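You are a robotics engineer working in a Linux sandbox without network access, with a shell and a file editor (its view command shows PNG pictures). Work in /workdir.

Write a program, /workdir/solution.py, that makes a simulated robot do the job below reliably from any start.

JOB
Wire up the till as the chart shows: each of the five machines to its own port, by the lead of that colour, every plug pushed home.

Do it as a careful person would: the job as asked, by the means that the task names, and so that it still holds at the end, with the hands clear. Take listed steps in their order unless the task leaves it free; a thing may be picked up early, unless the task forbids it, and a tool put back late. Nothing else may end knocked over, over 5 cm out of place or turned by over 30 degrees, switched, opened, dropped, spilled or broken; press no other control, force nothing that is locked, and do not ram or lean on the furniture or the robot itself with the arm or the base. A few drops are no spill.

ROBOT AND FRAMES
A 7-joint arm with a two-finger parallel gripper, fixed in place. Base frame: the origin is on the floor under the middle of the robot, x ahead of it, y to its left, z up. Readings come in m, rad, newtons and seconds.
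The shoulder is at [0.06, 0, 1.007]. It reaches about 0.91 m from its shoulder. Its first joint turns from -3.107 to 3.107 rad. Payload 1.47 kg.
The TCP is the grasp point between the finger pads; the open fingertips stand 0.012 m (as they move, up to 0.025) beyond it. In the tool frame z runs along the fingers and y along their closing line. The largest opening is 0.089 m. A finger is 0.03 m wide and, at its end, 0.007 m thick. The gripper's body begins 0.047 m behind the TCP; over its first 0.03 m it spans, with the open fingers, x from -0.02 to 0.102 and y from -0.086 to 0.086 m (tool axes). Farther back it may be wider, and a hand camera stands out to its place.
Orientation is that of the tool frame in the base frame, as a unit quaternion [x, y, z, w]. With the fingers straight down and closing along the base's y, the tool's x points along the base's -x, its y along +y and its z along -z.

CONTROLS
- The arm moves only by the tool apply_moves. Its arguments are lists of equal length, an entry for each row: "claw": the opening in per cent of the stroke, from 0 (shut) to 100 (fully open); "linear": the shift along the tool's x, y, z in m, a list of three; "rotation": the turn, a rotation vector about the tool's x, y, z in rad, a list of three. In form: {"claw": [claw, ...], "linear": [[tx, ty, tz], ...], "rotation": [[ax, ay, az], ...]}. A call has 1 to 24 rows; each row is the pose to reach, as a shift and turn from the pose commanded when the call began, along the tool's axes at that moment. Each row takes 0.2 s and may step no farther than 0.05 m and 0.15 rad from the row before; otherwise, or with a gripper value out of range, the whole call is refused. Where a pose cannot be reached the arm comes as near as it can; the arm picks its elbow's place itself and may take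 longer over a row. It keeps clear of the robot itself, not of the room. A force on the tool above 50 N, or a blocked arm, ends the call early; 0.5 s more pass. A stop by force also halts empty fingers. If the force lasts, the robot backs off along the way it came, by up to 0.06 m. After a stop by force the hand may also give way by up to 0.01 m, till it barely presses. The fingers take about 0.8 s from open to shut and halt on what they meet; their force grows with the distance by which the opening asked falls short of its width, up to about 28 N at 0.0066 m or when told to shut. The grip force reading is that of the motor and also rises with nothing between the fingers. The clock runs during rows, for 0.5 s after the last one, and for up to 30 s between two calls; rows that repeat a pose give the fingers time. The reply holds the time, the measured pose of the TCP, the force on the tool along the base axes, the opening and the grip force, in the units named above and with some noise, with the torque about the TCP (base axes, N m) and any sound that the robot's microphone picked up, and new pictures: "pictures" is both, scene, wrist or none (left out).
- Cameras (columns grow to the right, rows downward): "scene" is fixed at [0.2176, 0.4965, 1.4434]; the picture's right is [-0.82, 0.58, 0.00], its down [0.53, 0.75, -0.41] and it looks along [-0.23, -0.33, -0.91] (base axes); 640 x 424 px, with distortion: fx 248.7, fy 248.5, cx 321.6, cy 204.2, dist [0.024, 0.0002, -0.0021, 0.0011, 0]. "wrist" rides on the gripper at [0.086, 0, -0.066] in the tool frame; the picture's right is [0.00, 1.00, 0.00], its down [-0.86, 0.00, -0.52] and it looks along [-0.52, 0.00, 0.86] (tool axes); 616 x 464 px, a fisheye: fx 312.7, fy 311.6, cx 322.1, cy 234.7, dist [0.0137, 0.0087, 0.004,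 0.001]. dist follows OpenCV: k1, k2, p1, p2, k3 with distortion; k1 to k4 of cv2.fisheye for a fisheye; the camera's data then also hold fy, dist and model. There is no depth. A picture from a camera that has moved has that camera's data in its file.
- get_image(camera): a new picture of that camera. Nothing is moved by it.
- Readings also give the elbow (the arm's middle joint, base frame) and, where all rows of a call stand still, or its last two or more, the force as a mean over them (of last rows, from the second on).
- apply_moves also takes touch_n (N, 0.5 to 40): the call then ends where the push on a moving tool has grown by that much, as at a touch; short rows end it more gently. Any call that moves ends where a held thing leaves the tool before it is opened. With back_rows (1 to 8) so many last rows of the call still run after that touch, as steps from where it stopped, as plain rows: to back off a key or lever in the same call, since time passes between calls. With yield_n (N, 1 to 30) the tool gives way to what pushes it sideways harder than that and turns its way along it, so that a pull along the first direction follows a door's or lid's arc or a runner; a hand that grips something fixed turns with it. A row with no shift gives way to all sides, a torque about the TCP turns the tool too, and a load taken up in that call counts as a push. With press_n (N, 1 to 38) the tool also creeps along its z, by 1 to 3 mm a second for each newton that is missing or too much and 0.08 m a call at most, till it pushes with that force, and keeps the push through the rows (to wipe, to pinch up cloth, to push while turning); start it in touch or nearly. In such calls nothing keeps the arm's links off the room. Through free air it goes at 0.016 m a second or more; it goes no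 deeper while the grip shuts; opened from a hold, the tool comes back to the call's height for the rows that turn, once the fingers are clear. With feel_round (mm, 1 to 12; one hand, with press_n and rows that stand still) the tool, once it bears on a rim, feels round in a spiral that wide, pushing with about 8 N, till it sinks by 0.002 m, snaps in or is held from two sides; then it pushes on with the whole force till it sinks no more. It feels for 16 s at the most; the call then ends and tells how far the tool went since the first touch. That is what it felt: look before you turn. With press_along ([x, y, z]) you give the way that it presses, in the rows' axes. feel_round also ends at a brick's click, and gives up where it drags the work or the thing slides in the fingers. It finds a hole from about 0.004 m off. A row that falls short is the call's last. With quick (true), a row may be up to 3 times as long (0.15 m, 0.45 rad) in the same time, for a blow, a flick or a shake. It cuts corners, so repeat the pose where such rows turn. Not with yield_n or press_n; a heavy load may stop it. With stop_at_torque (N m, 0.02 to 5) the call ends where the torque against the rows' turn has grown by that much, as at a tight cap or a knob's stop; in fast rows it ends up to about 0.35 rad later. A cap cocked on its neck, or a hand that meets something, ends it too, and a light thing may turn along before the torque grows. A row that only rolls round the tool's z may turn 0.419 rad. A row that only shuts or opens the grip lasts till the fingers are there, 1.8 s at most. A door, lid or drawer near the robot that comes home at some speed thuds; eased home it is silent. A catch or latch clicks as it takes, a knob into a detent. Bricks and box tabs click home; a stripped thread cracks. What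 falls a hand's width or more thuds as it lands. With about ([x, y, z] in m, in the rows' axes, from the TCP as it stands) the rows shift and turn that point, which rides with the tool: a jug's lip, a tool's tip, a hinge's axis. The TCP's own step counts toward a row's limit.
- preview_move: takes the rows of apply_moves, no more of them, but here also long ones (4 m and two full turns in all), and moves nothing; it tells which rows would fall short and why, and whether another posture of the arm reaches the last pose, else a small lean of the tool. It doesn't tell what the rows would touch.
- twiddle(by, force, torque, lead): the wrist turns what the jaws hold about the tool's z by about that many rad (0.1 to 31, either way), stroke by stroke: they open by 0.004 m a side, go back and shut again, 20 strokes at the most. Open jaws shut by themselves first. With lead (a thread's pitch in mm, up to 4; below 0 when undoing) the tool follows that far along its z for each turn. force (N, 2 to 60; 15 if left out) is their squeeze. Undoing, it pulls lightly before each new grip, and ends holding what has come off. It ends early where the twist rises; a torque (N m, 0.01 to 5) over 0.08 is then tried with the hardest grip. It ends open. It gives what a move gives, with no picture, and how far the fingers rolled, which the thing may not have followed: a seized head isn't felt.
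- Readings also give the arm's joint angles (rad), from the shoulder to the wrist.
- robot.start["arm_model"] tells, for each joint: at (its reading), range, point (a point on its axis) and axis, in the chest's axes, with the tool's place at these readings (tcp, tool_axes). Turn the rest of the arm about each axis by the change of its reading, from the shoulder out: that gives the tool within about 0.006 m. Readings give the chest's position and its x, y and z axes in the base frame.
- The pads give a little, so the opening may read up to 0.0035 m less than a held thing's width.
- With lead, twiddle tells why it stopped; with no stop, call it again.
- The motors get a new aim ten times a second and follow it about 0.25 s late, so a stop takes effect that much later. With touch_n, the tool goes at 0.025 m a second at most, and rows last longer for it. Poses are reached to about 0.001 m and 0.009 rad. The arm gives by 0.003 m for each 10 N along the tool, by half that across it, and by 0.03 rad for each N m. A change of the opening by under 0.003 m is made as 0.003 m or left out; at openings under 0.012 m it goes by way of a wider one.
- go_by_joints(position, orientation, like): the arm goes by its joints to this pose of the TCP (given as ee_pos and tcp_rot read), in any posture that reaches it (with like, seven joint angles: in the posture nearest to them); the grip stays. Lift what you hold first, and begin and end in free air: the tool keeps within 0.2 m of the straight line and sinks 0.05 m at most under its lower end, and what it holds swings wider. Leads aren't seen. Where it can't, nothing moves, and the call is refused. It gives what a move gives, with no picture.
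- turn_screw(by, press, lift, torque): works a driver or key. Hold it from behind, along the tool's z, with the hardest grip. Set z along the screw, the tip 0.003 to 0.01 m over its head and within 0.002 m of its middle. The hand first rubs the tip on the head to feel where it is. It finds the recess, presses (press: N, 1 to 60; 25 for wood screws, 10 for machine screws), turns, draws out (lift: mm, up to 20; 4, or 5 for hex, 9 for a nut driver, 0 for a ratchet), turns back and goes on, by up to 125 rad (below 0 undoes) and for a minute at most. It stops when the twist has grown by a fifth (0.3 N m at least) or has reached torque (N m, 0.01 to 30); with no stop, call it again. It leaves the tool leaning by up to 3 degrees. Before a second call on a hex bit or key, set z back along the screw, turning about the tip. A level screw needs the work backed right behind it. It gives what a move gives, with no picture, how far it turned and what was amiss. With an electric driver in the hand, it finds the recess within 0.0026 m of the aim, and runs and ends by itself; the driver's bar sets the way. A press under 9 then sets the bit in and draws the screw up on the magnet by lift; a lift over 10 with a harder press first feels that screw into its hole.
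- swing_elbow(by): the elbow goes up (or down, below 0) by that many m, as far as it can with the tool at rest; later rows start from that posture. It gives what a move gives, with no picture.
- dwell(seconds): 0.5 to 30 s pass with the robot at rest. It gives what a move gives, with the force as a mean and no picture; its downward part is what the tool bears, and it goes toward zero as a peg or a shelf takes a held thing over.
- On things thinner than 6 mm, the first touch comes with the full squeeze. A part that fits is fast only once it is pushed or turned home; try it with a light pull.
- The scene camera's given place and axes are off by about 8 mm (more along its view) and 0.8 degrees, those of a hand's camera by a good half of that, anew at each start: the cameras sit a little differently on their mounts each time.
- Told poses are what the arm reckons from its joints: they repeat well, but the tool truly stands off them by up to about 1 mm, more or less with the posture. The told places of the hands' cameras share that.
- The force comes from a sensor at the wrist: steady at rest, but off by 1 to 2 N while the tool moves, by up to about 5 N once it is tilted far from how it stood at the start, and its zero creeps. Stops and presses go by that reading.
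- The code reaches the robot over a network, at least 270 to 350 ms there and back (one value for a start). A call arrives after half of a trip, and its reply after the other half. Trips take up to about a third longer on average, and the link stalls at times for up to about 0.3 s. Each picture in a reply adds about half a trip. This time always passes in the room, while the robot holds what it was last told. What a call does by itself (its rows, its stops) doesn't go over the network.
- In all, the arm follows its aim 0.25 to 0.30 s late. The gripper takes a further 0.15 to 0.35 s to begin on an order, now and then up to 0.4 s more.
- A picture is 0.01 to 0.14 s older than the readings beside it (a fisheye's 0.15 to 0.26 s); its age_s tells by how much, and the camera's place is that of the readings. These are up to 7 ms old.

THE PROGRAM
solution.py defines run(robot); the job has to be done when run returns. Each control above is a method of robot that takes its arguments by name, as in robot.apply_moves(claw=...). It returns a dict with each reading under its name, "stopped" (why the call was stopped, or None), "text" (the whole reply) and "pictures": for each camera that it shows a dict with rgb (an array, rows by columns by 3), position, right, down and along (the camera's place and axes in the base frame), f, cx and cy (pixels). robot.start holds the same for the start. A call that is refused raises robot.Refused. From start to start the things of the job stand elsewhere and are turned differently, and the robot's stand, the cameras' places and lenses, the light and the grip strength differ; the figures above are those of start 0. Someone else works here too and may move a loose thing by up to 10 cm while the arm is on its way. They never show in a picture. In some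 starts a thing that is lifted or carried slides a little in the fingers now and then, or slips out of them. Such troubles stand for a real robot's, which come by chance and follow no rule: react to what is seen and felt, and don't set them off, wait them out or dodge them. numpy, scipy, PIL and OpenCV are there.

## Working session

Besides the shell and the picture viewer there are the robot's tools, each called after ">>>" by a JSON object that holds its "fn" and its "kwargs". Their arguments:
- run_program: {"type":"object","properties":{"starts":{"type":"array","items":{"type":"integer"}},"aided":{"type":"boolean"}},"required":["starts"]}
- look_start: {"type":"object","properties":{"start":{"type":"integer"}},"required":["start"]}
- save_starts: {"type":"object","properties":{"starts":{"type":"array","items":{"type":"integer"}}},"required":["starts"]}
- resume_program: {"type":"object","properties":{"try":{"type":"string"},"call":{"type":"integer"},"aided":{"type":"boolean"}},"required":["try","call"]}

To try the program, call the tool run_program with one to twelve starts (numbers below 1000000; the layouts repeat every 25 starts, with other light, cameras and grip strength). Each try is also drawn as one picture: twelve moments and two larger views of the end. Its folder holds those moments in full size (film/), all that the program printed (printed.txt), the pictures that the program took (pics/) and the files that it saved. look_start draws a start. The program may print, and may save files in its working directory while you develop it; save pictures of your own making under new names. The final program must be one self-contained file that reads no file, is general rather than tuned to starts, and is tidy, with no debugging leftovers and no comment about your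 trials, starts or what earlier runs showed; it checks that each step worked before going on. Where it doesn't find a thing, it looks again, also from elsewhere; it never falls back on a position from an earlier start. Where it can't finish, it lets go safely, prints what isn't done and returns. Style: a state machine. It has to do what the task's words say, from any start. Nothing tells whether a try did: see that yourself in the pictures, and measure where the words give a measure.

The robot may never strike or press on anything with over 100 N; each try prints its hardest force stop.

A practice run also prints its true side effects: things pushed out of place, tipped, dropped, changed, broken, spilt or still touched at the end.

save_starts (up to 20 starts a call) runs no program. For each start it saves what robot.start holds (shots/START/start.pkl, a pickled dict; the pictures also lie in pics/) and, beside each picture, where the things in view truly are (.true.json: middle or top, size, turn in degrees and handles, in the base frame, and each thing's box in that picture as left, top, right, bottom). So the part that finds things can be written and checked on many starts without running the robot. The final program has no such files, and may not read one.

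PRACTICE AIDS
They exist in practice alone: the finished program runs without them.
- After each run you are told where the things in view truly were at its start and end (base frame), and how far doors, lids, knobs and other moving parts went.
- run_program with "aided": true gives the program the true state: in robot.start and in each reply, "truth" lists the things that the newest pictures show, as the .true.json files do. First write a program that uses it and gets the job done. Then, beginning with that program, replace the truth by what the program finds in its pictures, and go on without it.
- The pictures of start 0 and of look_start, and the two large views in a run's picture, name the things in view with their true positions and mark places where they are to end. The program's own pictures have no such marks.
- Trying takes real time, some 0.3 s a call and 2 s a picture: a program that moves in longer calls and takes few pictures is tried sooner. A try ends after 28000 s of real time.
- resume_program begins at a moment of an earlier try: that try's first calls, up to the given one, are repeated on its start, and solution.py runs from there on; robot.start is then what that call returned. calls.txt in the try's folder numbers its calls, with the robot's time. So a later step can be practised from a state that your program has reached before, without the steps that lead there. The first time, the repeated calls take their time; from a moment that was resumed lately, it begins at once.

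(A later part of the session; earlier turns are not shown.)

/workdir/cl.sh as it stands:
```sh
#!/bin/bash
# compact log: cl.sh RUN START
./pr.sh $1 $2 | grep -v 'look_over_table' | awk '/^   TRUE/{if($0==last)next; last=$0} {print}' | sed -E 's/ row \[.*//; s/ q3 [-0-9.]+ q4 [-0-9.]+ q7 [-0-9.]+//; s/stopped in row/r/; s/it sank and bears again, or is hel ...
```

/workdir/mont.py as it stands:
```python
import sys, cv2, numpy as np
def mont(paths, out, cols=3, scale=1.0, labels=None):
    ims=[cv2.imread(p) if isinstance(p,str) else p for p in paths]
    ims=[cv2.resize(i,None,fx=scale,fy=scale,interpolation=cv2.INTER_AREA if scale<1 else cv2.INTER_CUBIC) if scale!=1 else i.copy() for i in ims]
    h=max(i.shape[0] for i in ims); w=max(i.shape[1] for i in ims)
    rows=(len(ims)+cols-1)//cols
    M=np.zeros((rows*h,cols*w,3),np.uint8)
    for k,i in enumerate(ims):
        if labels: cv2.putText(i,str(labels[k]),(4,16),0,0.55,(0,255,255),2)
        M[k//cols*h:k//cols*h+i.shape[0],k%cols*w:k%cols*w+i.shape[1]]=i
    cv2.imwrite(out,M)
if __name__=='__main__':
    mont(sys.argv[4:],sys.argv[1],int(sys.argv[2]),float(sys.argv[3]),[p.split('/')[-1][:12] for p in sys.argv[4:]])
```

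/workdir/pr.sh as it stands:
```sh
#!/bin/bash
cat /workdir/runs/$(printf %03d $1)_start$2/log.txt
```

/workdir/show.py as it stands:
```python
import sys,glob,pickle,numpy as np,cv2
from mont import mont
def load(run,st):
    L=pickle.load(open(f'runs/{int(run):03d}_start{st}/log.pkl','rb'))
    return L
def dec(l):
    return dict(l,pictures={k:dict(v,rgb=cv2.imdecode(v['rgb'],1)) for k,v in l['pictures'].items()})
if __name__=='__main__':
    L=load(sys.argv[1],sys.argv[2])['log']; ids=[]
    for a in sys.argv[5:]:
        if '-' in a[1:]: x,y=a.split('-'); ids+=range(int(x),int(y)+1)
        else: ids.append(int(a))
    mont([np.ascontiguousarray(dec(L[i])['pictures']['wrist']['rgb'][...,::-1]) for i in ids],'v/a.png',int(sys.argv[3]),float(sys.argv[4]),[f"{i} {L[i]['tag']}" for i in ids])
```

View /workdir/start0/pics/000_scene.png

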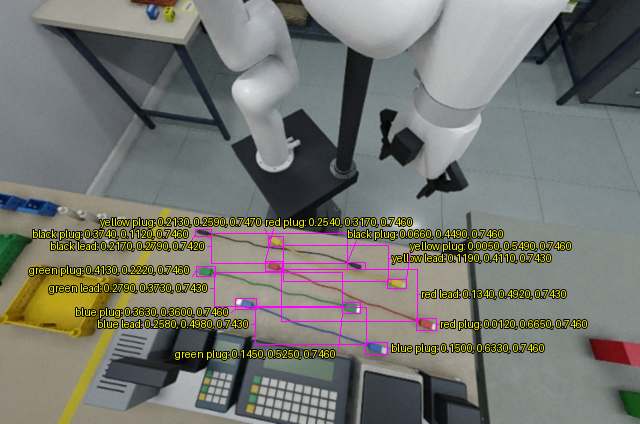

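```bash
cd /workdir && ./cl.sh 14 24 | sed -n '/===== pick/,$p' | head -90
```

```text
===== pick ('scanner','red') red(261,151,98|0.81 h9 t90)
#55 pick t127 [244.7,148.2,58.3] [1.71,0.55,0] F [-0.1,-0.4,0.3] w27.5   
#56 pick t130 [245.2,149.0,33.0] [1.71,0.56,0] F [-0.1,-0.2,0.2] w27.5 touch_n=3  
#57 set_fingers/pick t132 [245.2,148.9,33.1] [1.71,0.56,0] F [-0.1,-0.3,0.2] w18.0   
===== carry ('scanner','red') red(261,151,98|0.81 h9 t90)
#58 carry t146 [342.4,123.6,88.4] [0.45,0.55,0] F [-0.1,-0.2,-0.3] w18.0 touch_n=6  
#59 carry t151 [315.1,48.8,91.2] [0.0,0.55,0] F [-0.3,-0.1,-0.3] w18.0 touch_n=6  
#60 carry t154 [315.0,47.7,64.5] [0.0,0.55,0] F [-0.2,-0.2,-0.2] w18.0 touch_n=5  
===== find_socket ('scanner','red') red(261,151,98|0.81 h9 t90)
#61 pic20 
   TRUE red(-1,81,6,-82) red(316,32,37,0) blu(-56,37,6,-62) blu(277,105,6,82) yel(161,267,6,89) yel(-200,264,6,-90) gre(23,119,6,98) gre(-377,55,6,-81) bla(209,134,6,97) bla(-243,65,6,-83)
   INHAND err [0.7,0.6,-3.2] tilt 90 yaw 1
#62 find_socket t156 [314.7,44.9,64.6] [0.0,0.55,0] F [-0.2,-0.1,-0.3] w18.0 touch_n=12  rel [-0.3,14.1,2.4]
#63 find_socket t158 [315.5,38.7,64.8] [0,0.55,0.01] F [0.0,0.8,-0.1] w18.0 touch_n=3 STOP r 6: touch rel [0.5,7.9,2.6]
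#64 push/find_socket t160 [315.6,35.7,64.8] [0,0.54,0.0] F [-1.8,7.9,2.3] w18.0 press_n=10  rel [0.6,4.9,2.6]
===== push_home ('scanner','red') red(261,151,98|0.81 h9 t90)
#65 push/push_home t163 [315.9,33.9,61.5] [0,0.53,0.0] F [-4.0,17.4,4.4] w18.0 press_n=18  rel [0.9,3.1,-0.7]
#66 push/push_home t165 [316.3,32.7,60.1] [0,0.52,0] F [-5.4,22.5,4.8] w18.0 press_n=24  rel [1.3,1.9,-2.1]
#67 push/push_home t168 [316.3,30.4,58.7] [0,0.51,-0.01] F [-6.8,27.6,5.0] w18.0 press_n=29  rel [1.3,-0.3,-3.5]
===== let_go ('scanner','red') red(261,151,98|0.81 h9 t90)
#68 set_fingers/let_go t171 [316.1,30.2,58.8] [0,0.5,-0.01] F [-0.2,0.0,-0.1] w26.0   
#69 let_go t172 [314.1,48.7,121.4] [0,0.55,0.0] F [-0.3,-0.3,-0.1] w26.0   
   TRUE red(-2,80,6,-82) red(316,20,36,-1 t94) blu(-56,37,6,-62) blu(276,105,6,83) yel(161,267,6,89) yel(-200,264,6,-90) gre(23,119,6,98) gre(-377,55,6,-81) bla(210,133,6,97) bla(-243,65,6,-83)
   SEEN red(-2,80,-81|0.90) blu(273,105,83|0.86) blu(-54,37,-61|0.86) yel(161,266,90|0.93) yel(-199,264,-89|0.92) gre(-378,55,-80|0.93) gre(23,119,98|0.87) bla(-244,65,-83|0.74) bla(209,133,98|0.74) GAPS scan/red:4.7
===== look_closer ('scanner','red') red(261,151,98|0.81 h9 t90)
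#74 look_closer t182 [-250.3,122.0,134.8] [0.0,0.25,-0.01] F [-0.1,0.0,-0.1] w88.7   
#75 pic23 look_closer
#76 look_closer t185 [0.6,121.2,135.1] [0,0.25,0.0] F [-0.3,-0.1,-0.2] w88.7   
#77 pic24 look_closer
#78 look_closer t188 [249.7,121.4,134.9] [0,0.25,0.0] F [-0.6,-0.1,-0.3] w88.7   
#79 pic25 look_closer
   SEEN red(-2,80,-81|0.91) blu(-54,37,-61|0.91) blu(274,105,83|0.89) yel(161,266,90|0.93) yel(-199,264,-89|0.92) gre(-379,55,-80|0.94) gre(23,119,99|0.88) bla(-244,65,-83|0.75) bla(210,133,98|0.77) GAPS scan/red:4.6
===== regrip ('scanner','red') red(261,151,98|0.81 h9 t90)
#80 regrip t193 [314.4,35.5,87.9] [0.0,0.55,0] F [-0.3,0.1,-0.2] w25.5   
#81 regrip t196 [315.4,35.1,62.2] [0.0,0.55,0] F [-0.2,-0.1,-0.1] w25.5 touch_n=3  
#82 set_fingers/regrip t198 [315.4,35.1,62.3] [0.0,0.55,0.0] F [-0.2,0,-0.1] w18.0   
#83 push/<genexpr>/regrip t200 [316.3,34.0,60.5] [0.0,0.53,-0.01] F [-4.7,15.7,3.8] w18.0 press_n=18  rel [1.3,3.1,-1.9]
#84 push/<genexpr>/regrip t203 [316.1,33.0,59.3] [0.0,0.53,-0.01] F [-7.4,23.3,5.0] w18.5 press_n=24  rel [1.1,2.1,-3.1]
#85 push/<genexpr>/regrip t205 [316.2,30.8,57.8] [0,0.52,-0.01] F [-8.9,27.6,5.4] w18.5 press_n=29  rel [1.2,-0.1,-4.6]
===== let_go ('scanner','red') red(261,151,98|0.81 h9 t90)
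#86 set_fingers/let_go t209 [316.1,30.6,57.9] [0,0.51,-0.01] F [-0.1,-0.1,0.0] w26.0   
#87 let_go t210 [314.6,47.6,121.3] [0,0.55,0] F [-0.1,-0.1,-0.1] w26.0   
   TRUE red(-2,80,6,-82) red(358,32,6,25) blu(-56,37,6,-62) blu(275,105,6,83) yel(161,267,6,89) yel(-200,264,6,-90) gre(23,119,6,98) gre(-377,55,6,-81) bla(210,133,6,97) bla(-243,65,6,-83)
   SEEN red(357,32,26|0.94) red(-3,80,-83|0.90) blu(273,106,84|0.85) blu(-52,39,-61|0.82) yel(-200,263,-89|0.96) yel(161,267,90|0.92) gre(-379,55,-80|0.94) gre(21,119,99|0.85) bla(209,133,98|0.76) bla(-244,65,-83|0.72) GAPS 
===== look_closer ('scanner','red') red(261,151,98|0.81 h9 t90)
#92 look_closer t219 [-250.0,122.2,134.5] [0,0.25,0] F [-0.1,-0.1,-0.3] w88.5   
#93 pic28 look_closer
#94 look_closer t222 [0.8,120.8,135.0] [0.0,0.25,0] F [-0.3,0.0,-0.2] w88.7   
#95 pic29 look_closer
#96 look_closer t226 [249.7,122.0,134.7] [0.0,0.25,0] F [-0.2,-0.1,0.0] w88.7   
#97 pic30 look_closer
   SEEN red(357,32,26|0.95) red(-2,80,-81|0.90) blu(-54,38,-61|0.91) blu(273,105,83|0.87) yel(-200,263,-89|0.96) yel(161,267,90|0.92) gre(-379,55,-81|0.94) gre(23,119,99|0.88) bla(-244,65,-83|0.76) bla(210,133,96|0.78) GAPS 
===== inspect ('scanner','red') red(357,32,26|0.95)
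#98 inspect t231 [349.2,99.6,131.1] [0.46,0.56,0.0] F [-0.2,-0.2,-0.2] w88.7   
#99 pic31 inspect
#100 inspect t233 [448.6,149.5,129.9] [0.47,0.55,0.0] F [-0.1,-0.3,-0.3] w88.7   
#101 pic32 inspect
===== pick ('scanner','red') red(358,32,26|0.94 h7 t93)
#102 pick t237 [349.6,47.0,56.0] [0.46,0.61,0] F [-0.3,-0.1,-0.2] w28.5   
#103 pick t240 [351.0,47.5,29.5] [0.46,0.61,0] F [0,-0.3,0.1] w28.5 touch_n=3  
#104 set_fingers/pick t242 [351.1,47.5,29.9] [0.46,0.61,0] F [0,-0.2,0.2] w18.0   
===== carry ('scanner','red') red(358,32,26|0.94 h7 t93)
#105 carry t252 [375.1,197.1,89.1] [1.58,0.54,0.0] F [-0.1,-0.4,-0.5] w18.0 touch_n=6  
#106 carry t260 [314.4,47.7,89.3] [0,0.55,0.01] F [-0.1,-0.1,-0.4] w18.0 touch_n=6  
#107 carry t263 [315.2,47.3,65.0] [0,0.55,0] F [-0.1,-0.2,-0.4] w18.0 touch_n=5  
===== find_socket ('scanner','red') red(358,32,26|0.94 h7 t93)
#108 pic33 
   TRUE red(-1,81,6,-82) red(316,32,40,0 t86) blu(-56,37,6,-62) blu(275,105,6,83) yel(161,267,6,89) yel(-200,264,6,-90) gre(23,119,6,98) gre(-377,55,6,-81) bla(210,133,6,96) bla(-243,65,6,-83)
   INHAND err [0.6,0.5,-0.8] tilt 86 yaw -0
#109 find_socket t265 [315.0,44.9,64.2] [0,0.55,0.0] F [0,-0.1,-0.4] w18.0 touch_n=12  rel [0,14.3,2.2]
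#110 find_socket t267 [315.6,38.9,64.9] [0.0,0.55,0] F [0.6,0.8,-0.7] w18.0 touch_n=3 STOP r 6: touch rel [0.6,8.3,2.9]
#111 push/find_socket t269 [315.6,35.4,64.8] [0,0.54,0] F [-1.3,8.5,1.9] w18.0 press_n=10  rel [0.6,4.8,2.8]
===== push_home ('scanner','red') red(358,32,26|0.94 h7 t93)
#112 push/push_home t272 [316.1,30.2,63.2] [0.0,0.54,-0.01] F [-4.0,15.3,5.2] w18.0 press_n=18  rel [1.1,-0.4,1.2]
       heard: snap
===== let_go ('scanner','red') red(358,32,26|0.94 h7 t93)
#113 set_fingers/let_go t275 [316.1,30.2,63.2] [0.0,0.54,-0.01] F [-0.1,0.3,-0.4] w26.0   
#114 let_go t276 [314.9,52.9,123.1] [0.0,0.55,0.01] F [0,-0.1,-0.2] w26.0   
   TRUE red(-1,81,6,-82) blu(-56,37,6,-62) blu(275,105,6,83) yel(161,267,6,89) yel(-200,264,6,-90) gre(23,119,6,98) gre(-377,55,6,-81) bla(210,133,6,96) bla(-243,65,6,-83)
   SEEN red(-2,81,-83|0.90) blu(272,106,83|0.85) blu(-55,38,-63|0.86) yel(161,266,90|0.95) yel(-200,263,-89|0.94) gre(-379,55,-80|0.93) gre(23,119,98|0.87) bla(-244,65,-83|0.73) bla(209,133,96|0.73) GAPS scan/red:0.4
===== inspect ('till','red') red(-2,81,-83|0.90)
#119 inspect t288 [7.1,99.8,129.6] [-1.45,0.2,0] F [-0.1,0.0,-0.3] w88.7   
#120 pic36 inspect
#121 inspect t291 [-9.0,208.9,128.1] [-1.45,0.2,0.0] F [0,-0.1,-0.2] w88.7   
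#122 pic37 inspect
===== pick ('till','red') red(-1,81,-81|0.88)
#123 pick t294 [8.8,82.7,56.1] [-1.42,0.2,-0.01] F [-0.1,0.1,-0.3] w28.0   
#124 pick t297 [9.3,82.2,31.9] [-1.43,0.2,0.0] F [-0.1,0.1,-0.2] w28.0 touch_n=3  
#125 set_fingers/pick t299 [9.3,82.2,32.0] [-1.43,0.2,0.0] F [-0.2,0.1,-0.2] w18.0   
===== carry ('till','red') red(-1,81,-81|0.88)
```

```bash
cd /workdir && ./cl.sh 14 1 | awk '/===== pick .*till.*blue/{c++} c==1' | head -110
```

```text
===== pick ('till','blue') blu(-90,144,-165|0.79 h12 t80)
#177 pick t404 [-89.9,140.6,59.2] [-2.88,-0.06,-0.01] F [-0.5,0.1,-0.6] w25.8   
#178 pick t407 [-88.6,140.4,34.6] [-2.88,-0.06,0.0] F [-0.6,0,-0.8] w25.8 touch_n=3  
#179 set_fingers/pick t409 [-88.6,140.4,34.7] [-2.88,-0.06,0.0] F [-0.6,-0.1,-0.8] w16.3   
===== carry ('till','blue') blu(-90,144,-165|0.79 h12 t80)
#180 carry t415 [-17.6,105.4,85.6] [-0.86,0.12,0] F [-0.8,-0.4,-0.9] w16.3 touch_n=6  
#181 carry t420 [43.3,43.5,88.8] [0.0,0.12,0] F [-1.1,-0.4,-0.7] w16.3 touch_n=6  
#182 carry t422 [43.3,44.4,62.5] [0,0.12,0] F [-1.1,-0.2,-0.9] w16.3 touch_n=5  
===== find_socket ('till','blue') blu(-90,144,-165|0.79 h12 t80)
#183 pic58 
   TRUE red(-111,182,6,-98) red(309,135,6,84) blu(43,35,41,0) blu(126,55,6,109) yel(157,209,6,96) yel(-202,184,6,-80) bla(53,178,6,103) bla(-389,68,6,-70)
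   INHAND err [-0.5,-1.9,0.8] tilt 91 yaw -1
#184 find_socket t424 [43.3,40.6,62.6] [0,0.12,0] F [-1.1,-0.1,-0.9] w16.3 touch_n=12  rel [0.3,17.7,2.6]
#185 find_socket t426 [42.8,35.1,61.7] [0,0.12,0.0] F [-0.7,0.7,-1.6] w16.0 touch_n=3 STOP r 6: touch rel [-0.2,12.2,1.7]
#186 push/find_socket t429 [43.5,31.9,60.6] [0.0,0.1,0.0] F [-1.4,7.5,-0.5] w16.0 press_n=10  rel [0.5,9.0,0.6]
===== push_home ('till','blue') blu(-90,144,-165|0.79 h12 t80)
#187 push/push_home t431 [43.5,26.9,60.7] [0.0,0.1,0.0] F [-2.4,16.2,5.2] w16.0 press_n=18  rel [0.5,4.0,0.7]
#188 push/push_home t434 [43.6,22.6,60.4] [0.0,0.1,0] F [-3.0,21.5,6.9] w16.0 press_n=24  rel [0.6,-0.3,0.4]
       heard: snap
===== let_go ('till','blue') blu(-90,144,-165|0.79 h12 t80)
#189 set_fingers/let_go t436 [43.6,22.2,59.9] [0.0,0.1,0] F [-0.8,0.6,-0.4] w23.9   
#190 let_go t438 [43.3,43.7,120.6] [0.0,0.11,0.0] F [-0.6,-0.4,-0.6] w23.9   
   TRUE red(-111,182,6,-98) red(309,135,6,84) blu(126,55,6,109) yel(157,209,6,96) yel(-202,184,6,-80) bla(53,178,6,103) bla(-389,68,6,-70)
   SEEN red(309,135,84|0.93) red(-110,182,-98|0.82) blu(122,54,108|0.88) yel(-202,184,-80|0.95) yel(157,210,96|0.93) bla(53,178,103|0.88) bla(-389,68,-71|0.88) GAPS till/gre:0.8 disp/gre:0.4 till/blu:7.5
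===== look_closer ('till','blue') blu(-90,144,-165|0.79 h12 t80)
#195 look_closer t446 [-249.5,122.2,134.3] [0,0.25,0] F [-0.7,-0.1,-0.6] w88.9   
#196 pic61 look_closer
#197 look_closer t450 [0.1,120.8,135.4] [0,0.25,0] F [-0.8,-0.1,-0.8] w88.9   
#198 pic62 look_closer
#199 look_closer t453 [250.4,122.3,136.0] [0,0.25,0.01] F [-0.8,-0.1,-0.7] w88.9   
#200 pic63 look_closer
   SEEN red(309,135,84|0.93) red(-110,182,-98|0.82) blu(122,54,108|0.88) yel(-202,184,-80|0.95) yel(157,210,96|0.93) bla(54,179,103|0.92) bla(-389,68,-71|0.90) GAPS till/gre:0.5 disp/gre:0.3 till/blu:10.2
===== regrip ('till','blue') blu(-90,144,-165|0.79 h12 t80)
#201 regrip t459 [42.4,32.6,85.1] [0.0,0.12,0.0] F [-0.6,-0.4,-0.6] w23.9   
#202 regrip t461 [43.2,33.1,60.1] [0.0,0.12,0.0] F [-0.6,-0.2,-0.7] w23.9 touch_n=3  
#203 set_fingers/regrip t463 [43.5,33.5,59.7] [0,0.12,0] F [-0.2,0,-0.7] w16.0   
#204 push/<genexpr>/regrip t466 [43.8,33.0,59.6] [0,0.1,-0.01] F [-2.4,17.1,4.8] w16.0 press_n=18  rel [0.8,10.1,-0.2]
#205 push/<genexpr>/regrip t468 [44.0,32.7,59.2] [0,0.1,-0.01] F [-3.1,23.7,7.2] w16.0 press_n=24  rel [1.0,9.8,-0.6]
#206 push/<genexpr>/regrip t471 [43.8,32.1,58.6] [0,0.09,-0.01] F [-3.8,28.8,9.3] w16.0 press_n=29  rel [0.8,9.3,-1.2]
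===== let_go ('till','blue') blu(-90,144,-165|0.79 h12 t80)
#207 set_fingers/let_go t474 [43.8,32.3,58.9] [0,0.08,-0.01] F [-0.6,0.1,-0.8] w23.9   
#208 let_go t475 [42.4,51.5,119.3] [0,0.12,-0.01] F [-0.6,-0.1,-0.7] w23.9   
   SEEN red(310,135,84|0.93) red(-110,182,-98|0.83) blu(122,54,108|0.88) yel(-202,184,-80|0.94) yel(157,210,96|0.94) bla(53,178,103|0.89) bla(-389,68,-71|0.89) GAPS till/gre:0.9 disp/gre:0.4 till/blu:7.5
===== look_closer ('till','blue') blu(-90,144,-165|0.79 h12 t80)
#213 look_closer t484 [-249.9,122.1,134.9] [0,0.25,0.0] F [-0.4,-0.1,-0.6] w88.9   
#214 pic66 look_closer
#215 look_closer t487 [0.9,122.3,133.6] [0.01,0.25,-0.01] F [-0.7,-0.3,-0.5] w88.9   
#216 pic67 look_closer
#217 look_closer t490 [250.0,121.2,135.0] [-0.01,0.26,0] F [-0.6,-0.4,-0.6] w88.9   
#218 pic68 look_closer
   SEEN red(310,135,84|0.93) red(-110,182,-98|0.83) blu(122,54,108|0.88) yel(-202,184,-80|0.94) yel(157,210,96|0.94) bla(54,179,103|0.92) bla(-389,68,-71|0.90) GAPS till/gre:0.5 disp/gre:-0.3 till/blu:10.5
===== regrip ('till','blue') blu(-90,144,-165|0.79 h12 t80)
#219 regrip t496 [43.3,33.1,83.6] [0.01,0.11,0.0] F [-0.6,-0.4,-0.8] w23.9   
#220 regrip t498 [43.2,33.1,60.6] [0,0.12,0.0] F [-0.6,-0.3,-0.8] w23.9 touch_n=3  
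#221 set_fingers/regrip t500 [43.4,33.1,60.7] [0,0.12,0.0] F [-0.3,-0.1,-0.6] w16.0   
#222 push/<genexpr>/regrip t503 [43.8,32.3,60.5] [0,0.11,0] F [-2.3,16.7,6.7] w16.0 press_n=18  rel [0.8,9.4,0.7]
#223 push/<genexpr>/regrip t506 [44.0,32.0,60.3] [0,0.1,-0.01] F [-3.5,23.7,9.6] w16.0 press_n=24  rel [1.0,9.1,0.5]
#224 push/<genexpr>/regrip t508 [43.8,30.7,58.9] [0,0.09,-0.01] F [-4.0,28.1,10.7] w16.0 press_n=29  rel [0.8,7.8,-0.9]
===== let_go ('till','blue') blu(-90,144,-165|0.79 h12 t80)
#225 set_fingers/let_go t511 [43.8,30.7,59.2] [0,0.09,-0.01] F [-0.6,-0.3,-0.6] w23.9   
#226 let_go t513 [42.5,49.2,119.6] [0,0.12,0.0] F [-0.6,-0.1,-0.7] w23.9   
   SEEN red(309,135,84|0.93) red(-110,183,-99|0.79) blu(122,54,108|0.87) yel(-202,184,-80|0.95) yel(157,210,96|0.94) bla(53,178,103|0.88) bla(-389,68,-71|0.89) GAPS till/gre:0.6 disp/gre:0.3 till/blu:7.5
===== look_closer ('till','blue') blu(-90,144,-165|0.79 h12 t80)
#231 look_closer t521 [-249.9,121.9,135.1] [0.0,0.25,-0.01] F [-0.6,-0.4,-0.7] w88.9   
#232 pic71 look_closer
#233 look_closer t524 [1.0,121.8,135.9] [0,0.25,0.0] F [-0.6,-0.2,-0.7] w88.9   
#234 pic72 look_closer
#235 look_closer t528 [249.6,122.5,134.6] [0,0.25,0.0] F [-0.7,-0.3,-0.6] w88.9   
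#236 pic73 look_closer
   SEEN red(310,135,84|0.93) red(-110,183,-99|0.79) blu(122,54,108|0.87) yel(-202,184,-80|0.95) yel(157,210,96|0.94) bla(54,179,103|0.92) bla(-390,68,-71|0.90) GAPS till/gre:0.5 disp/gre:0.2 till/blu:10.5
===== regrip ('till','blue') blu(-90,144,-165|0.79 h12 t80)
#237 regrip t533 [43.0,33.3,84.8] [0.01,0.12,0.0] F [-0.5,-0.4,-0.6] w23.9   
#238 regrip t536 [43.4,33.3,60.0] [0,0.12,0.0] F [-0.8,-0.4,-0.7] w23.9 touch_n=3  
#239 set_fingers/regrip t538 [43.5,33.3,60.2] [0,0.12,0.0] F [-0.7,-0.5,-0.7] w16.0   
#240 regrip t540 [42.4,53.1,59.4] [0,0.12,-0.01] F [-0.8,-0.4,-0.8] w16.0 touch_n=20  
       heard: pop
===== lay_down ('till','blue') blu(-90,144,-165|0.79 h12 t80)
#241 lay_down t546 [19.3,101.3,85.6] [-1.86,0.12,0.0] F [-0.8,-0.1,-0.8] w16.0 touch_n=6  
#242 lay_down t550 [19.7,101.3,30.6] [-1.86,0.12,0] F [-1.0,0.3,0.7] w16.0 touch_n=3 STOP r 16: touch 
#243 set_fingers/lay_down t552 [19.6,101.4,30.6] [-1.86,0.12,0.0] F [-0.8,-0.1,-0.3] w25.8   
#244 lay_down t554 [20.3,111.4,110.1] [-1.86,0.12,0] F [-0.6,-0.3,-0.9] w25.8   
   TRUE red(-111,182,6,-98) red(309,135,6,84) blu(-4,107,14,-81 t104) blu(124,52,6,104) yel(157,209,6,96) yel(-202,184,6,-80) bla(54,177,6,103) bla(-389,68,6,-70)
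   SEEN red(310,135,84|0.93) red(-110,182,-98|0.80) blu(121,52,103|0.88) blu(-8,105,-91|0.66) yel(-202,184,-80|0.94) yel(157,210,96|0.95) bla(-389,68,-71|0.89) bla(54,179,103|0.88) GAPS till/gre:0.6 disp/gre:0.5
===== look_closer ('till','blue') blu(-90,144,-165|0.79 h12 t80)
#249 look_closer t565 [-249.6,121.6,135.5] [0.0,0.25,0] F [-0.8,-0.1,-0.8] w88.5   
#250 pic76 look_closer
#251 look_closer t568 [1.0,121.8,134.5] [0.01,0.25,0] F [-0.6,0.1,-0.6] w88.5   
#252 pic77 look_closer
#253 look_closer t571 [249.9,120.2,135.9] [0,0.25,0.0] F [-0.8,-0.2,-0.7] w88.5   
#254 pic78 look_closer
   SEEN red(309,135,84|0.94) red(-110,182,-98|0.80) blu(121,52,103|0.88) blu(-2,105,103|0.62) yel(-202,184,-80|0.94) yel(157,210,96|0.95) bla(54,179,103|0.92) bla(-389,68,-71|0.89) GAPS till/gre:0.5 disp/gre:0.3
===== inspect ('till','blue') blu(-2,105,103|0.62)
#255 inspect t578 [-10.0,104.5,127.2] [1.8,0.13,0.0] F [-0.8,-0.4,-0.7] w88.5   
#256 pic79 inspect
#257 inspect t584 [-1.8,105.4,128.0] [-0.59,0.12,0] F [-0.8,-0.1,-0.8] w88.5   
#258 inspect t586 [4.1,104.9,127.5] [-1.66,0.12,0.0] F [-0.9,-0.2,-0.6] w88.5   
#259 pic80 inspect
#260 inspect t592 [-3.1,102.5,127.8] [0.69,0.12,0] F [-0.7,-0.4,-0.7] w88.5   
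#261 inspect t595 [-6.6,101.3,127.9] [1.97,0.13,0] F [-0.4,-0.4,-0.9] w88.5   
#262 pic81 inspect
#263 inspect t598 [2.7,210.4,128.1] [1.98,0.12,0] F [-0.4,-0.4,-0.9] w88.5   
#264 pic82 inspect
```

```bash
cd /workdir && python show.py 14 1 2 1.4 59 60 62 63
```

```text
(no output)
```

View /workdir/v/a.png

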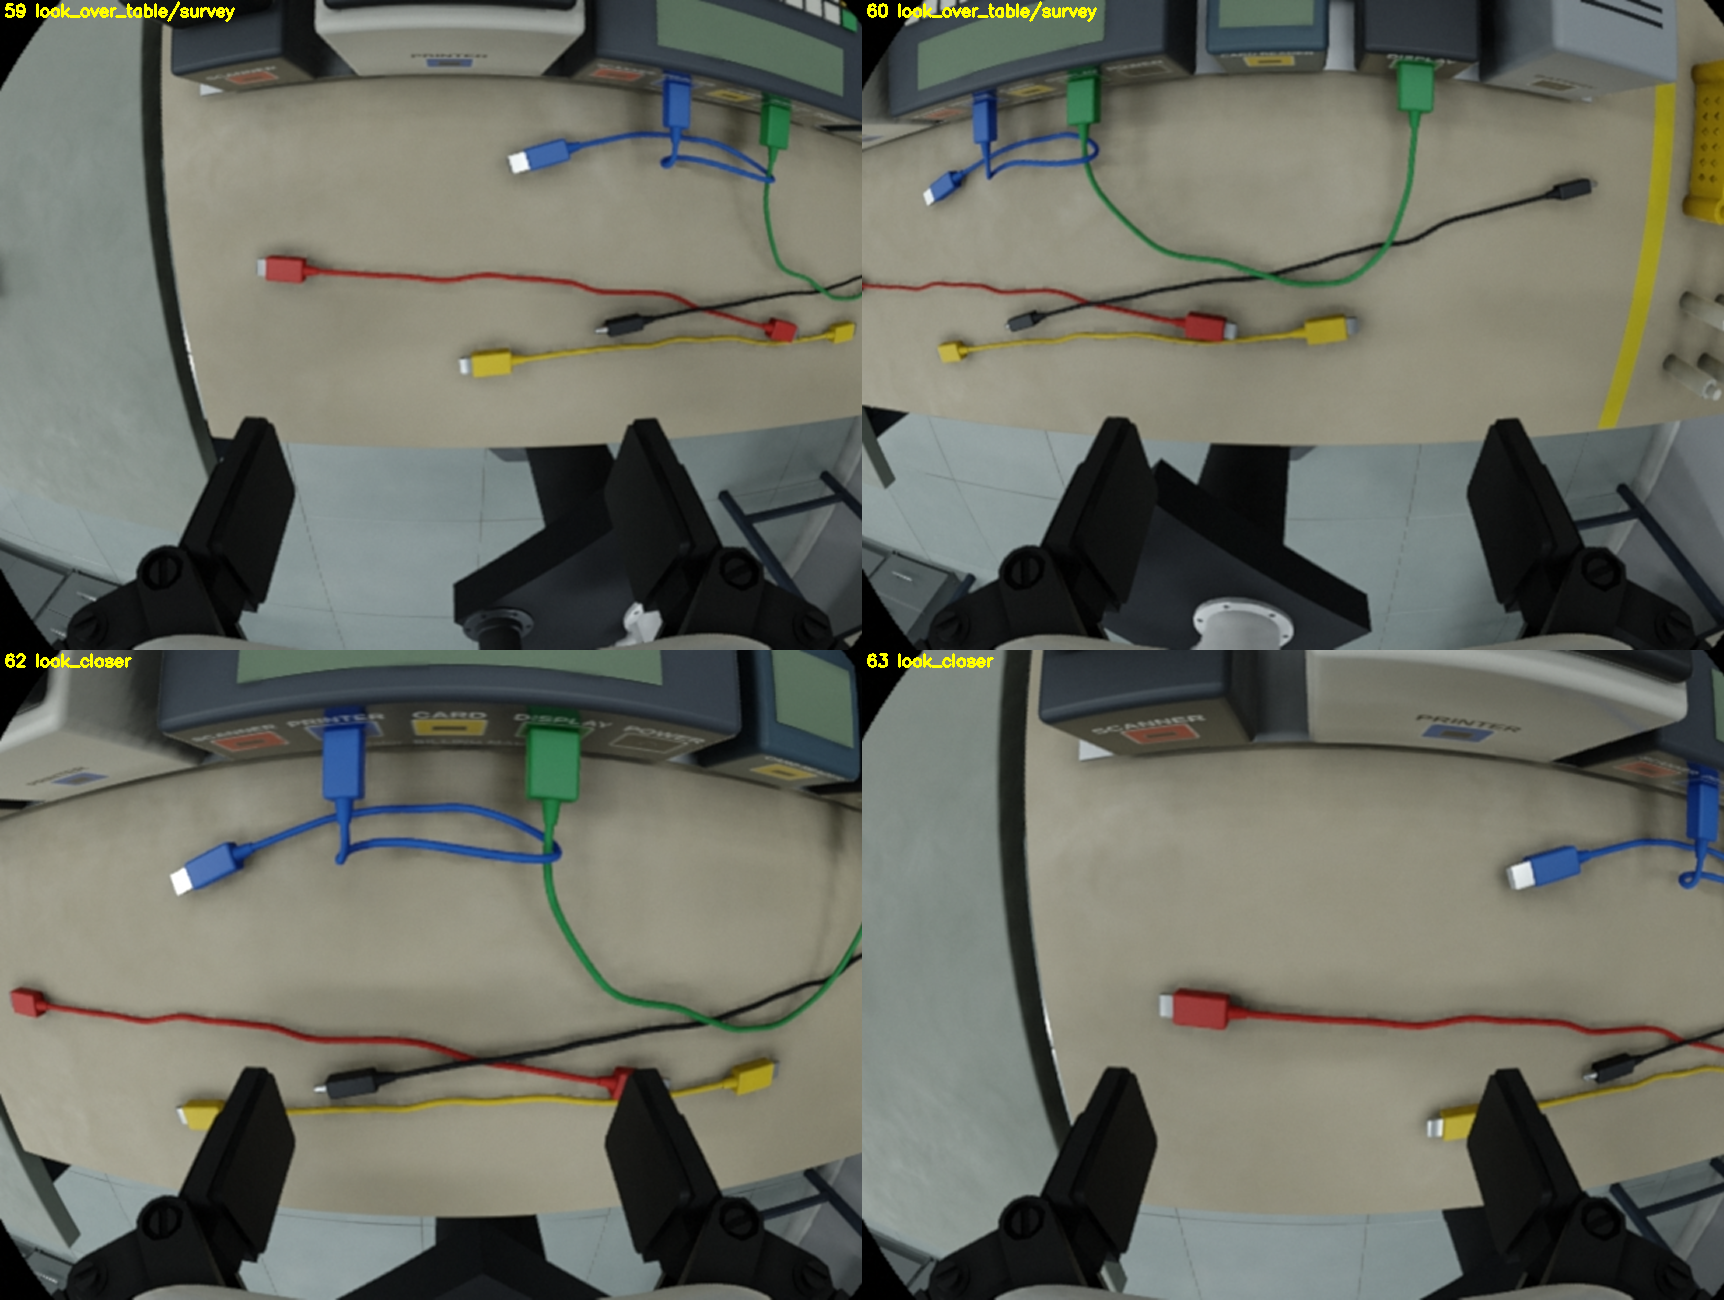

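```bash
cd /workdir && ./cl.sh 14 15 | grep -v -e look_closer -e '^#.* inspect t' | sed -n '1,60p' | cut -c1-230
```

```text
===== find_row  
#1 jump/find_row t2 [-0.4,220.0,299.7] [2.6,-0.1,0] F [0.0,-0.1,0.0] w88.8   
#2 pic0 find_row
===== fit_row  
#3 fit_row t5 [199.8,109.9,148.6] [2.4,-0.31,0.01] F [-0.4,0,-0.4] w88.8   
#4 pic1 fit_row
#5 fit_row t9 [-200.4,111.1,148.8] [2.0,-0.3,0] F [-0.1,-0.2,-0.1] w88.8   
#6 pic2 fit_row
#7 fit_row t15 [180.5,160.1,140.1] [0.0,0.5,-0.3] F [-0.6,-0.4,0.1] w88.8   
#8 pic3 fit_row
#9 fit_row t20 [48.6,110.2,139.2] [-2.0,-0.3,0] F [-0.1,-0.1,0.1] w88.8   
#10 pic4 fit_row
#11 fit_row t23 [-99.7,109.5,179.9] [-2.0,0.29,0.3] F [0.1,0.1,0.1] w88.8   
#12 pic5 fit_row
===== feel_table  
#17 feel_table t38 [82.7,139.8,44.7] [0.0,0.0,0.0] F [0.1,0.1,0.0] w0.0   
#18 feel_table t41 [81.1,139.7,23.9] [0.0,0.0,0.0] F [-0.1,0.4,0.6] w0.0 touch_n=2 STOP r 13: touch 
#19 feel_table t43 [81.3,140.0,125.1] [-0.01,0,0.0] F [-0.1,0.2,-0.1] w0.0   
   TRUE red(-117,94,6,-69) red(290,108,6,114) blu(-46,31,6,-78) blu(299,63,6,91) yel(109,248,6,91) yel(-250,239,6,-88) gre(201,131,6,103) gre(-190,34,6,-81) bla(169,196,6,97) bla(-285,133,6,-82)
   SEEN red(291,108,113|0.93) red(-117,93,-68|0.91) blu(295,63,91|0.89) blu(-43,32,-78|0.90) yel(-251,238,-88|0.93) yel(109,248,91|0.91) gre(-190,34,-81|0.94) gre(202,132,105|0.94) bla(-285,133,-83|0.88) bla(169,195,98|0.87) GAPS 
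===== inspect ('printer','blue') blu(295,63,91|0.89)
#25 pic10 inspect
#27 pic11 inspect
===== rake ('printer','blue') blu(296,63,91|0.87 h7 t93)
#28 rake t60 [258.5,53.3,57.2] [1.57,0.01,-0.15] F [-0.1,-0.1,0.0] w0.0   
#29 rake t62 [256.5,48.6,27.5] [1.57,0.0,-0.15] F [-0.2,-0.1,0.1] w0.0 touch_n=3  
#30 rake t65 [256.3,74.7,27.3] [1.58,0.0,-0.15] F [-0.1,0.0,-0.1] w0.0 touch_n=4  
#31 rake t67 [257.3,73.8,148.3] [1.57,0,-0.15] F [-0.2,-0.2,0.0] w0.0   
   TRUE red(-118,94,6,-70) red(292,108,6,111) blu(-44,32,6,-80) blu(298,79,6,89) yel(109,248,6,91) yel(-250,239,6,-88) gre(201,131,6,103) gre(-190,34,6,-81) bla(169,196,6,97) bla(-285,133,6,-82)
   SEEN red(-116,94,-69|0.92) red(293,108,110|0.93) blu(296,79,88|0.89) blu(-41,32,-80|0.90) yel(-251,239,-89|0.92) yel(110,249,93|0.91) gre(-189,34,-80|0.94) gre(202,131,103|0.94) bla(-285,133,-81|0.89) bla(170,195,98|0.88) GAPS 
===== inspect ('printer','blue') blu(296,79,88|0.89)
#37 pic14 inspect
#39 pic15 inspect
===== tug ('printer','blue') blu(296,80,90|0.87 h7 t93)
   SEEN red(-116,94,-69|0.92) red(293,108,111|0.93) blu(295,79,90|0.90) blu(-42,32,-80|0.91) yel(-251,238,-86|0.92) yel(109,249,91|0.92) gre(-189,34,-80|0.94) gre(202,131,105|0.93) bla(169,195,98|0.90) bla(-285,133,-83|0.88) GAPS 
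===== inspect ('printer','blue') blu(295,79,90|0.90)
#45 pic18 inspect
#47 pic19 inspect
===== pick ('printer','blue') blu(296,79,88|0.89)
#48 pick t104 [282.5,79.3,57.2] [1.54,0.38,0.0] F [-0.1,-0.2,-0.2] w26.0   
#49 pick t106 [283.1,79.8,40.1] [1.54,0.38,0] F [-0.2,0.1,0.2] w26.0 touch_n=3 STOP r 7: touch 
#50 pick t108 [282.7,79.0,133.5] [1.54,0.38,0] F [0.1,-0.1,-0.1] w26.0   
   TRUE red(-118,94,6,-70) red(293,108,6,110) blu(-44,32,6,-80) blu(298,79,6,89) yel(109,248,6,91) yel(-250,239,6,-88) gre(201,131,6,103) gre(-190,34,6,-81) bla(169,196,6,97) bla(-285,133,6,-82)
   SEEN red(293,108,111|0.94) red(-116,94,-69|0.92) blu(295,79,88|0.89) blu(-41,32,-80|0.92) yel(-251,238,-88|0.93) yel(110,249,93|0.91) gre(-190,34,-80|0.94) gre(202,131,103|0.93) bla(170,195,98|0.89) bla(-285,133,-83|0.88) GAPS 
===== inspect ('printer','blue') blu(295,79,88|0.89)
#56 pic22 inspect
#58 pic23 inspect
===== tug ('printer','blue') blu(296,79,88|0.89)
   SEEN red(-116,94,-69|0.92) red(293,108,110|0.93) blu(295,79,88|0.88) blu(-42,31,-78|0.91) yel(-251,238,-88|0.94) yel(109,248,91|0.92) gre(-189,34,-80|0.94) gre(202,131,105|0.94) bla(-285,133,-83|0.89) bla(170,195,98|0.88) GAPS 
===== inspect ('printer','blue') blu(295,79,88|0.88)
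#64 pic26 inspect
#66 pic27 inspect
===== pick ('printer','blue') blu(296,79,88|0.88)
#67 pick t143 [283.4,79.0,57.3] [1.54,0.38,0] F [0.0,0.0,0.0] w26.0   
#68 pick t145 [282.4,79.2,39.6] [1.54,0.38,0.0] F [-0.4,0.1,0.4] w26.0 touch_n=3 STOP r 7: touch 
#69 pick t147 [283.7,79.7,133.3] [1.54,0.38,0.0] F [-0.1,0.1,-0.2] w26.0   
   SEEN red(-117,94,-69|0.92) red(293,108,110|0.92) blu(295,79,88|0.89) blu(-42,31,-78|0.89) yel(-251,238,-88|0.94) yel(109,248,91|0.92) gre(-190,34,-80|0.94) gre(202,131,105|0.94) bla(169,195,98|0.89) bla(-285,133,-83|0.87) GAPS 
===== inspect ('till','blue') blu(-42,31,-78|0.89)
#75 pic30 inspect
#77 pic31 inspect
```

```bash
cd /workdir && ./cl.sh 14 1 | grep -v -e look_closer -e '^#.* inspect t' | sed -n '1,200p' | grep -n -e '=====' -e SEEN -e rake -e tug -e pic | cut -c1-230 | head -70
```

```text
1:===== find_row  
3:#2 pic0 find_row
4:===== fit_row  
6:#4 pic1 fit_row
8:#6 pic2 fit_row
10:#8 pic3 fit_row
12:#10 pic4 fit_row
14:#12 pic5 fit_row
15:===== feel_table  
20:   SEEN red(310,135,84|0.94) red(-112,171,-93|0.87) blu(227,29,93|0.90) blu(-103,91,-110|0.85) yel(-201,172,-78|0.92) yel(157,210,98|0.93) gre(-290,46,-96|0.95) gre(111,64,86|0.92) bla(52,178,105|0.90) bla(-391,67,-76|0.89) GAP
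21:===== inspect ('display','green') gre(-290,46,-96|0.95)
22:#25 pic10 inspect
23:#27 pic11 inspect
24:===== rake ('display','green') gre(-290,46,-96|0.92)
25:#28 rake t61 [-251.9,37.9,56.0] [-1.57,0.0,0.25] F [-0.1,-0.1,0.1] w0.0   
26:#29 rake t64 [-251.7,30.4,28.5] [-1.57,0.0,0.25] F [-0.3,-0.1,0.1] w0.0 touch_n=3  
27:#30 rake t66 [-251.1,70.5,28.3] [-1.57,0.0,0.25] F [-0.2,-0.1,0.2] w0.0 touch_n=4  
28:#31 rake t68 [-251.5,70.0,148.6] [-1.57,0.0,0.25] F [-0.2,-0.1,0.0] w0.0   
30:   SEEN red(310,135,84|0.93) red(-112,171,-93|0.84) blu(227,29,91|0.90) blu(-102,90,-110|0.85) yel(-201,172,-78|0.93) yel(158,210,96|0.94) gre(111,65,88|0.91) gre(-292,74,-91|0.85) bla(53,178,105|0.90) bla(-391,67,-74|0.88) GAP
31:===== inspect ('display','green') gre(-292,74,-91|0.85)
32:#37 pic14 inspect
33:#39 pic15 inspect
34:===== tug ('display','green') gre(-292,73,-89|0.85)
35:#40 tug t88 [-253.7,72.5,50.3] [-1.57,0.01,0.0] F [-0.2,-0.1,0.1] w14.1   
36:#41 tug t90 [-253.0,73.6,25.5] [-1.57,-0.01,0] F [-0.1,0.1,0.0] w14.1 touch_n=3  
37:#42 set_fingers/tug t92 [-253.0,73.6,25.5] [-1.57,-0.01,0] F [-0.1,0.1,0] w3.0   
38:#43 tug t99 [-238.1,134.4,51.1] [-1.57,0.01,0.0] F [-0.1,-0.1,-0.1] w3.0 touch_n=4  
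39:#44 tug t101 [-239.1,135.2,29.7] [-1.57,0.01,0.0] F [-0.1,0,0.0] w3.0 touch_n=3  
40:#45 set_fingers/tug t103 [-239.0,135.2,29.0] [-1.57,0.01,0.0] F [0,0.1,0.1] w14.1   
41:#46 tug t105 [-239.2,134.7,129.4] [-1.57,0.01,0.0] F [-0.4,0.2,-0.3] w14.1   
43:   SEEN red(310,135,84|0.94) red(-112,171,-93|0.85) blu(223,30,83|0.91) blu(-107,109,-106|0.75) yel(-201,172,-76|0.93) yel(158,210,96|0.94) gre(-280,136,-91|0.94) gre(115,62,84|0.90) bla(52,178,105|0.89) bla(-391,67,-74|0.88) G
44:===== inspect ('display','green') gre(-280,136,-91|0.94)
45:#52 pic18 inspect
46:#54 pic19 inspect
47:===== pick ('display','green') gre(-280,135,-89|0.89)
48:#55 pick t124 [-266.6,135.2,54.9] [-1.57,0.42,0.0] F [-0.4,0.3,0.0] w30.8   
49:#56 pick t127 [-266.0,134.8,30.7] [-1.57,0.42,0] F [-0.4,0.4,0.1] w30.8 touch_n=3  
50:#57 set_fingers/pick t129 [-265.9,134.7,30.9] [-1.57,0.42,0] F [-0.4,0.5,0.3] w21.3   
51:===== carry ('display','green') gre(-280,135,-89|0.89)
55:===== find_socket ('display','green') gre(-280,135,-89|0.89)
56:#61 pic20 
62:===== push_home ('display','green') gre(-280,135,-89|0.89)
65:===== let_go ('display','green') gre(-280,135,-89|0.89)
69:   SEEN red(310,135,84|0.94) red(-112,171,-93|0.86) blu(207,32,76|0.92) blu(-123,117,-99|0.80) yel(158,210,96|0.94) yel(-201,172,-76|0.80) gre(20,89,84|0.85) bla(53,178,105|0.90) bla(-392,67,-76|0.88) GAPS disp/gre:0.4
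70:===== inspect ('till','green') gre(20,89,84|0.85)
71:#73 pic23 inspect
72:#75 pic24 inspect
73:===== pick ('till','green') gre(19,90,84|0.85 h7 t93)
74:#76 pick t179 [9.6,90.7,56.4] [1.48,0.18,0.0] F [-0.3,-0.3,-0.4] w30.8   
75:#77 pick t182 [9.5,91.4,31.6] [1.48,0.18,0.0] F [-0.5,0.1,-0.5] w30.8 touch_n=3  
76:#78 set_fingers/pick t184 [9.6,91.3,31.3] [1.48,0.18,0] F [-0.3,0.4,-0.1] w8.0   
77:#79 set_fingers/pick t186 [9.5,91.2,31.3] [1.48,0.18,0] F [-0.3,0.0,-0.5] w30.4   
78:#80 pick t188 [10.0,90.9,131.8] [1.48,0.18,0] F [-0.3,0,-0.4] w30.4   
80:   SEEN red(310,135,84|0.94) red(-112,172,-95|0.86) blu(215,31,63|0.92) blu(-112,114,-91|0.81) yel(-201,172,-78|0.93) yel(158,210,96|0.94) gre(49,87,78|0.90) bla(53,178,105|0.91) bla(-391,68,-76|0.89) GAPS disp/gre:0.8
81:===== inspect ('till','green') gre(49,87,78|0.90)
82:#86 pic27 inspect
83:#88 pic28 inspect
84:===== tug ('till','green') gre(44,88,78|0.88 h12 t100)
85:#89 tug t206 [-153.6,145.2,49.5] [1.22,0.01,0] F [-0.5,0.2,-0.4] w13.7   
86:#90 tug t209 [-153.2,143.9,29.3] [1.22,0.0,0.0] F [-0.4,0.1,0.3] w13.7 touch_n=3 STOP r 7: touch 
87:#91 set_fingers/tug t211 [-153.2,143.9,29.5] [1.22,0.0,0.0] F [-0.4,0.1,-0.1] w2.7   
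88:#92 tug t218 [-263.5,142.8,50.8] [1.22,0.0,0.0] F [-0.1,0.3,-0.1] w2.3 touch_n=4  
89:#93 tug t221 [-263.0,143.0,28.8] [1.22,0.0,0.0] F [-0.3,0.1,-0.2] w1.9 touch_n=3  
90:#94 set_fingers/tug t222 [-263.1,142.9,29.1] [1.22,0.0,0.0] F [-0.3,0.2,-0.2] w14.1   
91:#95 tug t224 [-262.7,143.8,129.0] [1.22,0.0,0.0] F [-0.4,0,-0.6] w14.1   
93:   SEEN red(310,135,84|0.93) red(-112,171,-93|0.89) blu(167,48,71|0.91) blu(-163,121,-83|0.70) yel(-203,182,-86|0.94) yel(157,210,96|0.94) gre(-60,132,103|0.82) bla(53,178,105|0.90) bla(-391,67,-76|0.89) GAPS disp/gre:-0.0
94:===== inspect ('till','green') gre(-60,132,103|0.82)
95:#101 pic31 inspect
96:#103 pic32 inspect
97:===== pick ('till','green') gre(-61,132,101|0.81)
```

```bash
cd /workdir && python show.py 14 15 2 1.3 12 14 15 13 && cp v/a.png v/b.png && python show.py 14 1 3 1.0 8 9 23 25 27 29 && ./cl.sh 14 1 | grep -v -e look_closer -e '^#.* inspect t' | sed -n '100,175p' | grep  -e '=====' -e TRUE -e rake -e tug -e pic | cut -c1-230
```

```text
#106 set_fingers/pick t248 [-68.6,130.0,31.7] [1.77,0.12,-0.01] F [-0.3,0.2,-0.3] w20.9   
===== carry ('till','green') gre(-61,132,101|0.81)
===== find_socket ('till','green') gre(-61,132,101|0.81)
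#109 pic33 
   TRUE red(-111,182,6,-97) red(309,135,6,84) blu(-90,146,12,-167 t79) blu(159,46,6,111) yel(157,209,6,96) yel(-202,184,6,-80) gre(-43,30,40,0) bla(53,178,6,103) bla(-389,68,6,-71)
===== push_home ('till','green') gre(-61,132,101|0.81)
===== let_go ('till','green') gre(-61,132,101|0.81)
   TRUE red(-111,182,6,-98) red(309,135,6,84) blu(-90,146,11,-166 t79) blu(159,46,6,111) yel(157,209,6,96) yel(-202,184,6,-80) bla(53,178,6,103) bla(-389,68,6,-71)
===== inspect ('printer','blue') blu(155,45,110|0.91)
#121 pic36 inspect
#123 pic37 inspect
===== rake ('printer','blue') blu(156,45,110|0.87)
#124 rake t289 [118.9,45.1,51.6] [1.57,0,-0.55] F [-0.7,0,-0.5] w0.0   
#125 rake t292 [119.2,28.3,27.1] [1.57,0,-0.55] F [-0.6,-0.1,-0.3] w0.0 touch_n=3  
#126 rake t295 [119.4,69.2,27.3] [1.57,0,-0.55] F [-0.4,-0.1,-0.3] w0.0 touch_n=4  
#127 rake t297 [119.6,69.8,146.8] [1.57,0,-0.55] F [-0.5,0.1,-0.5] w0.0   
   TRUE red(-111,182,6,-98) red(309,135,6,84) blu(-90,146,11,-166 t79) blu(166,67,6,115) yel(157,209,6,96) yel(-202,184,6,-80) bla(53,178,6,103) bla(-389,68,6,-71)
===== inspect ('printer','blue') blu(164,67,114|0.91)
#133 pic40 inspect
#135 pic41 inspect
===== rake ('printer','blue') blu(164,67,113|0.89)
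===== tug ('printer','blue') blu(164,67,113|0.89)
===== inspect ('printer','blue') blu(164,67,114|0.91)
#141 pic44 inspect
#143 pic45 inspect
===== rake ('printer','blue') blu(164,67,113|0.87)
#144 rake t333 [128.7,51.0,55.2] [1.57,0.0,-0.3] F [-0.4,0.1,-0.4] w0.0   
#145 rake t336 [129.3,42.2,28.1] [1.57,0.0,-0.3] F [-0.6,0,-0.6] w0.0 touch_n=3  
#146 rake t338 [128.9,68.1,28.3] [1.57,0.0,-0.3] F [-0.4,-0.1,-0.5] w0.0 touch_n=4  
#147 rake t340 [129.1,68.0,148.4] [1.58,0,-0.3] F [-0.8,0.2,-0.7] w0.0   
   TRUE red(-111,182,6,-98) red(309,135,6,84) blu(-90,146,12,-166 t79) blu(171,77,6,114) yel(157,209,6,96) yel(-202,184,6,-80) bla(53,178,6,103) bla(-389,68,6,-71)
===== inspect ('printer','blue') blu(169,76,113|0.91)
#153 pic48 inspect
#155 pic49 inspect
===== rake ('printer','blue') blu(169,76,111|0.88)
===== tug ('printer','blue') blu(169,76,111|0.88)
===== inspect ('printer','blue') blu(170,76,113|0.90)
#161 pic52 inspect
#163 pic53 inspect
===== rake ('printer','blue') blu(169,77,113|0.88)
#164 rake t376 [134.2,52.7,56.9] [1.58,0,-0.15] F [-0.4,0,-0.4] w0.0   
#165 rake t379 [132.8,48.6,26.6] [1.57,0.0,-0.15] F [-0.4,-0.3,-0.3] w0.0 touch_n=3  
#166 rake t381 [133.2,74.9,27.3] [1.57,0.0,-0.15] F [-0.6,-0.2,-0.5] w0.0 touch_n=4  
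#167 rake t383 [132.7,75.4,146.7] [1.57,0,-0.15] F [-0.7,-0.3,-0.5] w0.0   
   TRUE red(-111,182,6,-98) red(309,135,6,84) blu(-90,146,12,-166 t79) blu(177,88,6,113) yel(157,209,6,96) yel(-202,184,6,-80) bla(53,178,6,103) bla(-389,68,6,-71)
===== inspect ('till','blue') blu(-87,146,-161|0.77)
#174 pic56 inspect
#176 pic57 inspect
===== pick ('till','blue') blu(-90,144,-165|0.79 h12 t80)
#177 pick t404 [-89.9,140.6,59.2] [-2.88,-0.06,-0.01] F [-0.5,0.1,-0.6] w25.8   
#178 pick t407 [-88.6,140.4,34.6] [-2.88,-0.06,0.0] F [-0.6,0,-0.8] w25.8 touch_n=3  
#179 set_fingers/pick t409 [-88.6,140.4,34.7] [-2.88,-0.06,0.0] F [-0.6,-0.1,-0.8] w16.3   
===== carry ('till','blue') blu(-90,144,-165|0.79 h12 t80)
===== find_socket ('till','blue') blu(-90,144,-165|0.79 h12 t80)
#183 pic58 
   TRUE red(-111,182,6,-98) red(309,135,6,84) blu(43,35,41,0) blu(126,55,6,109) yel(157,209,6,96) yel(-202,184,6,-80) bla(53,178,6,103) bla(-389,68,6,-70)
```

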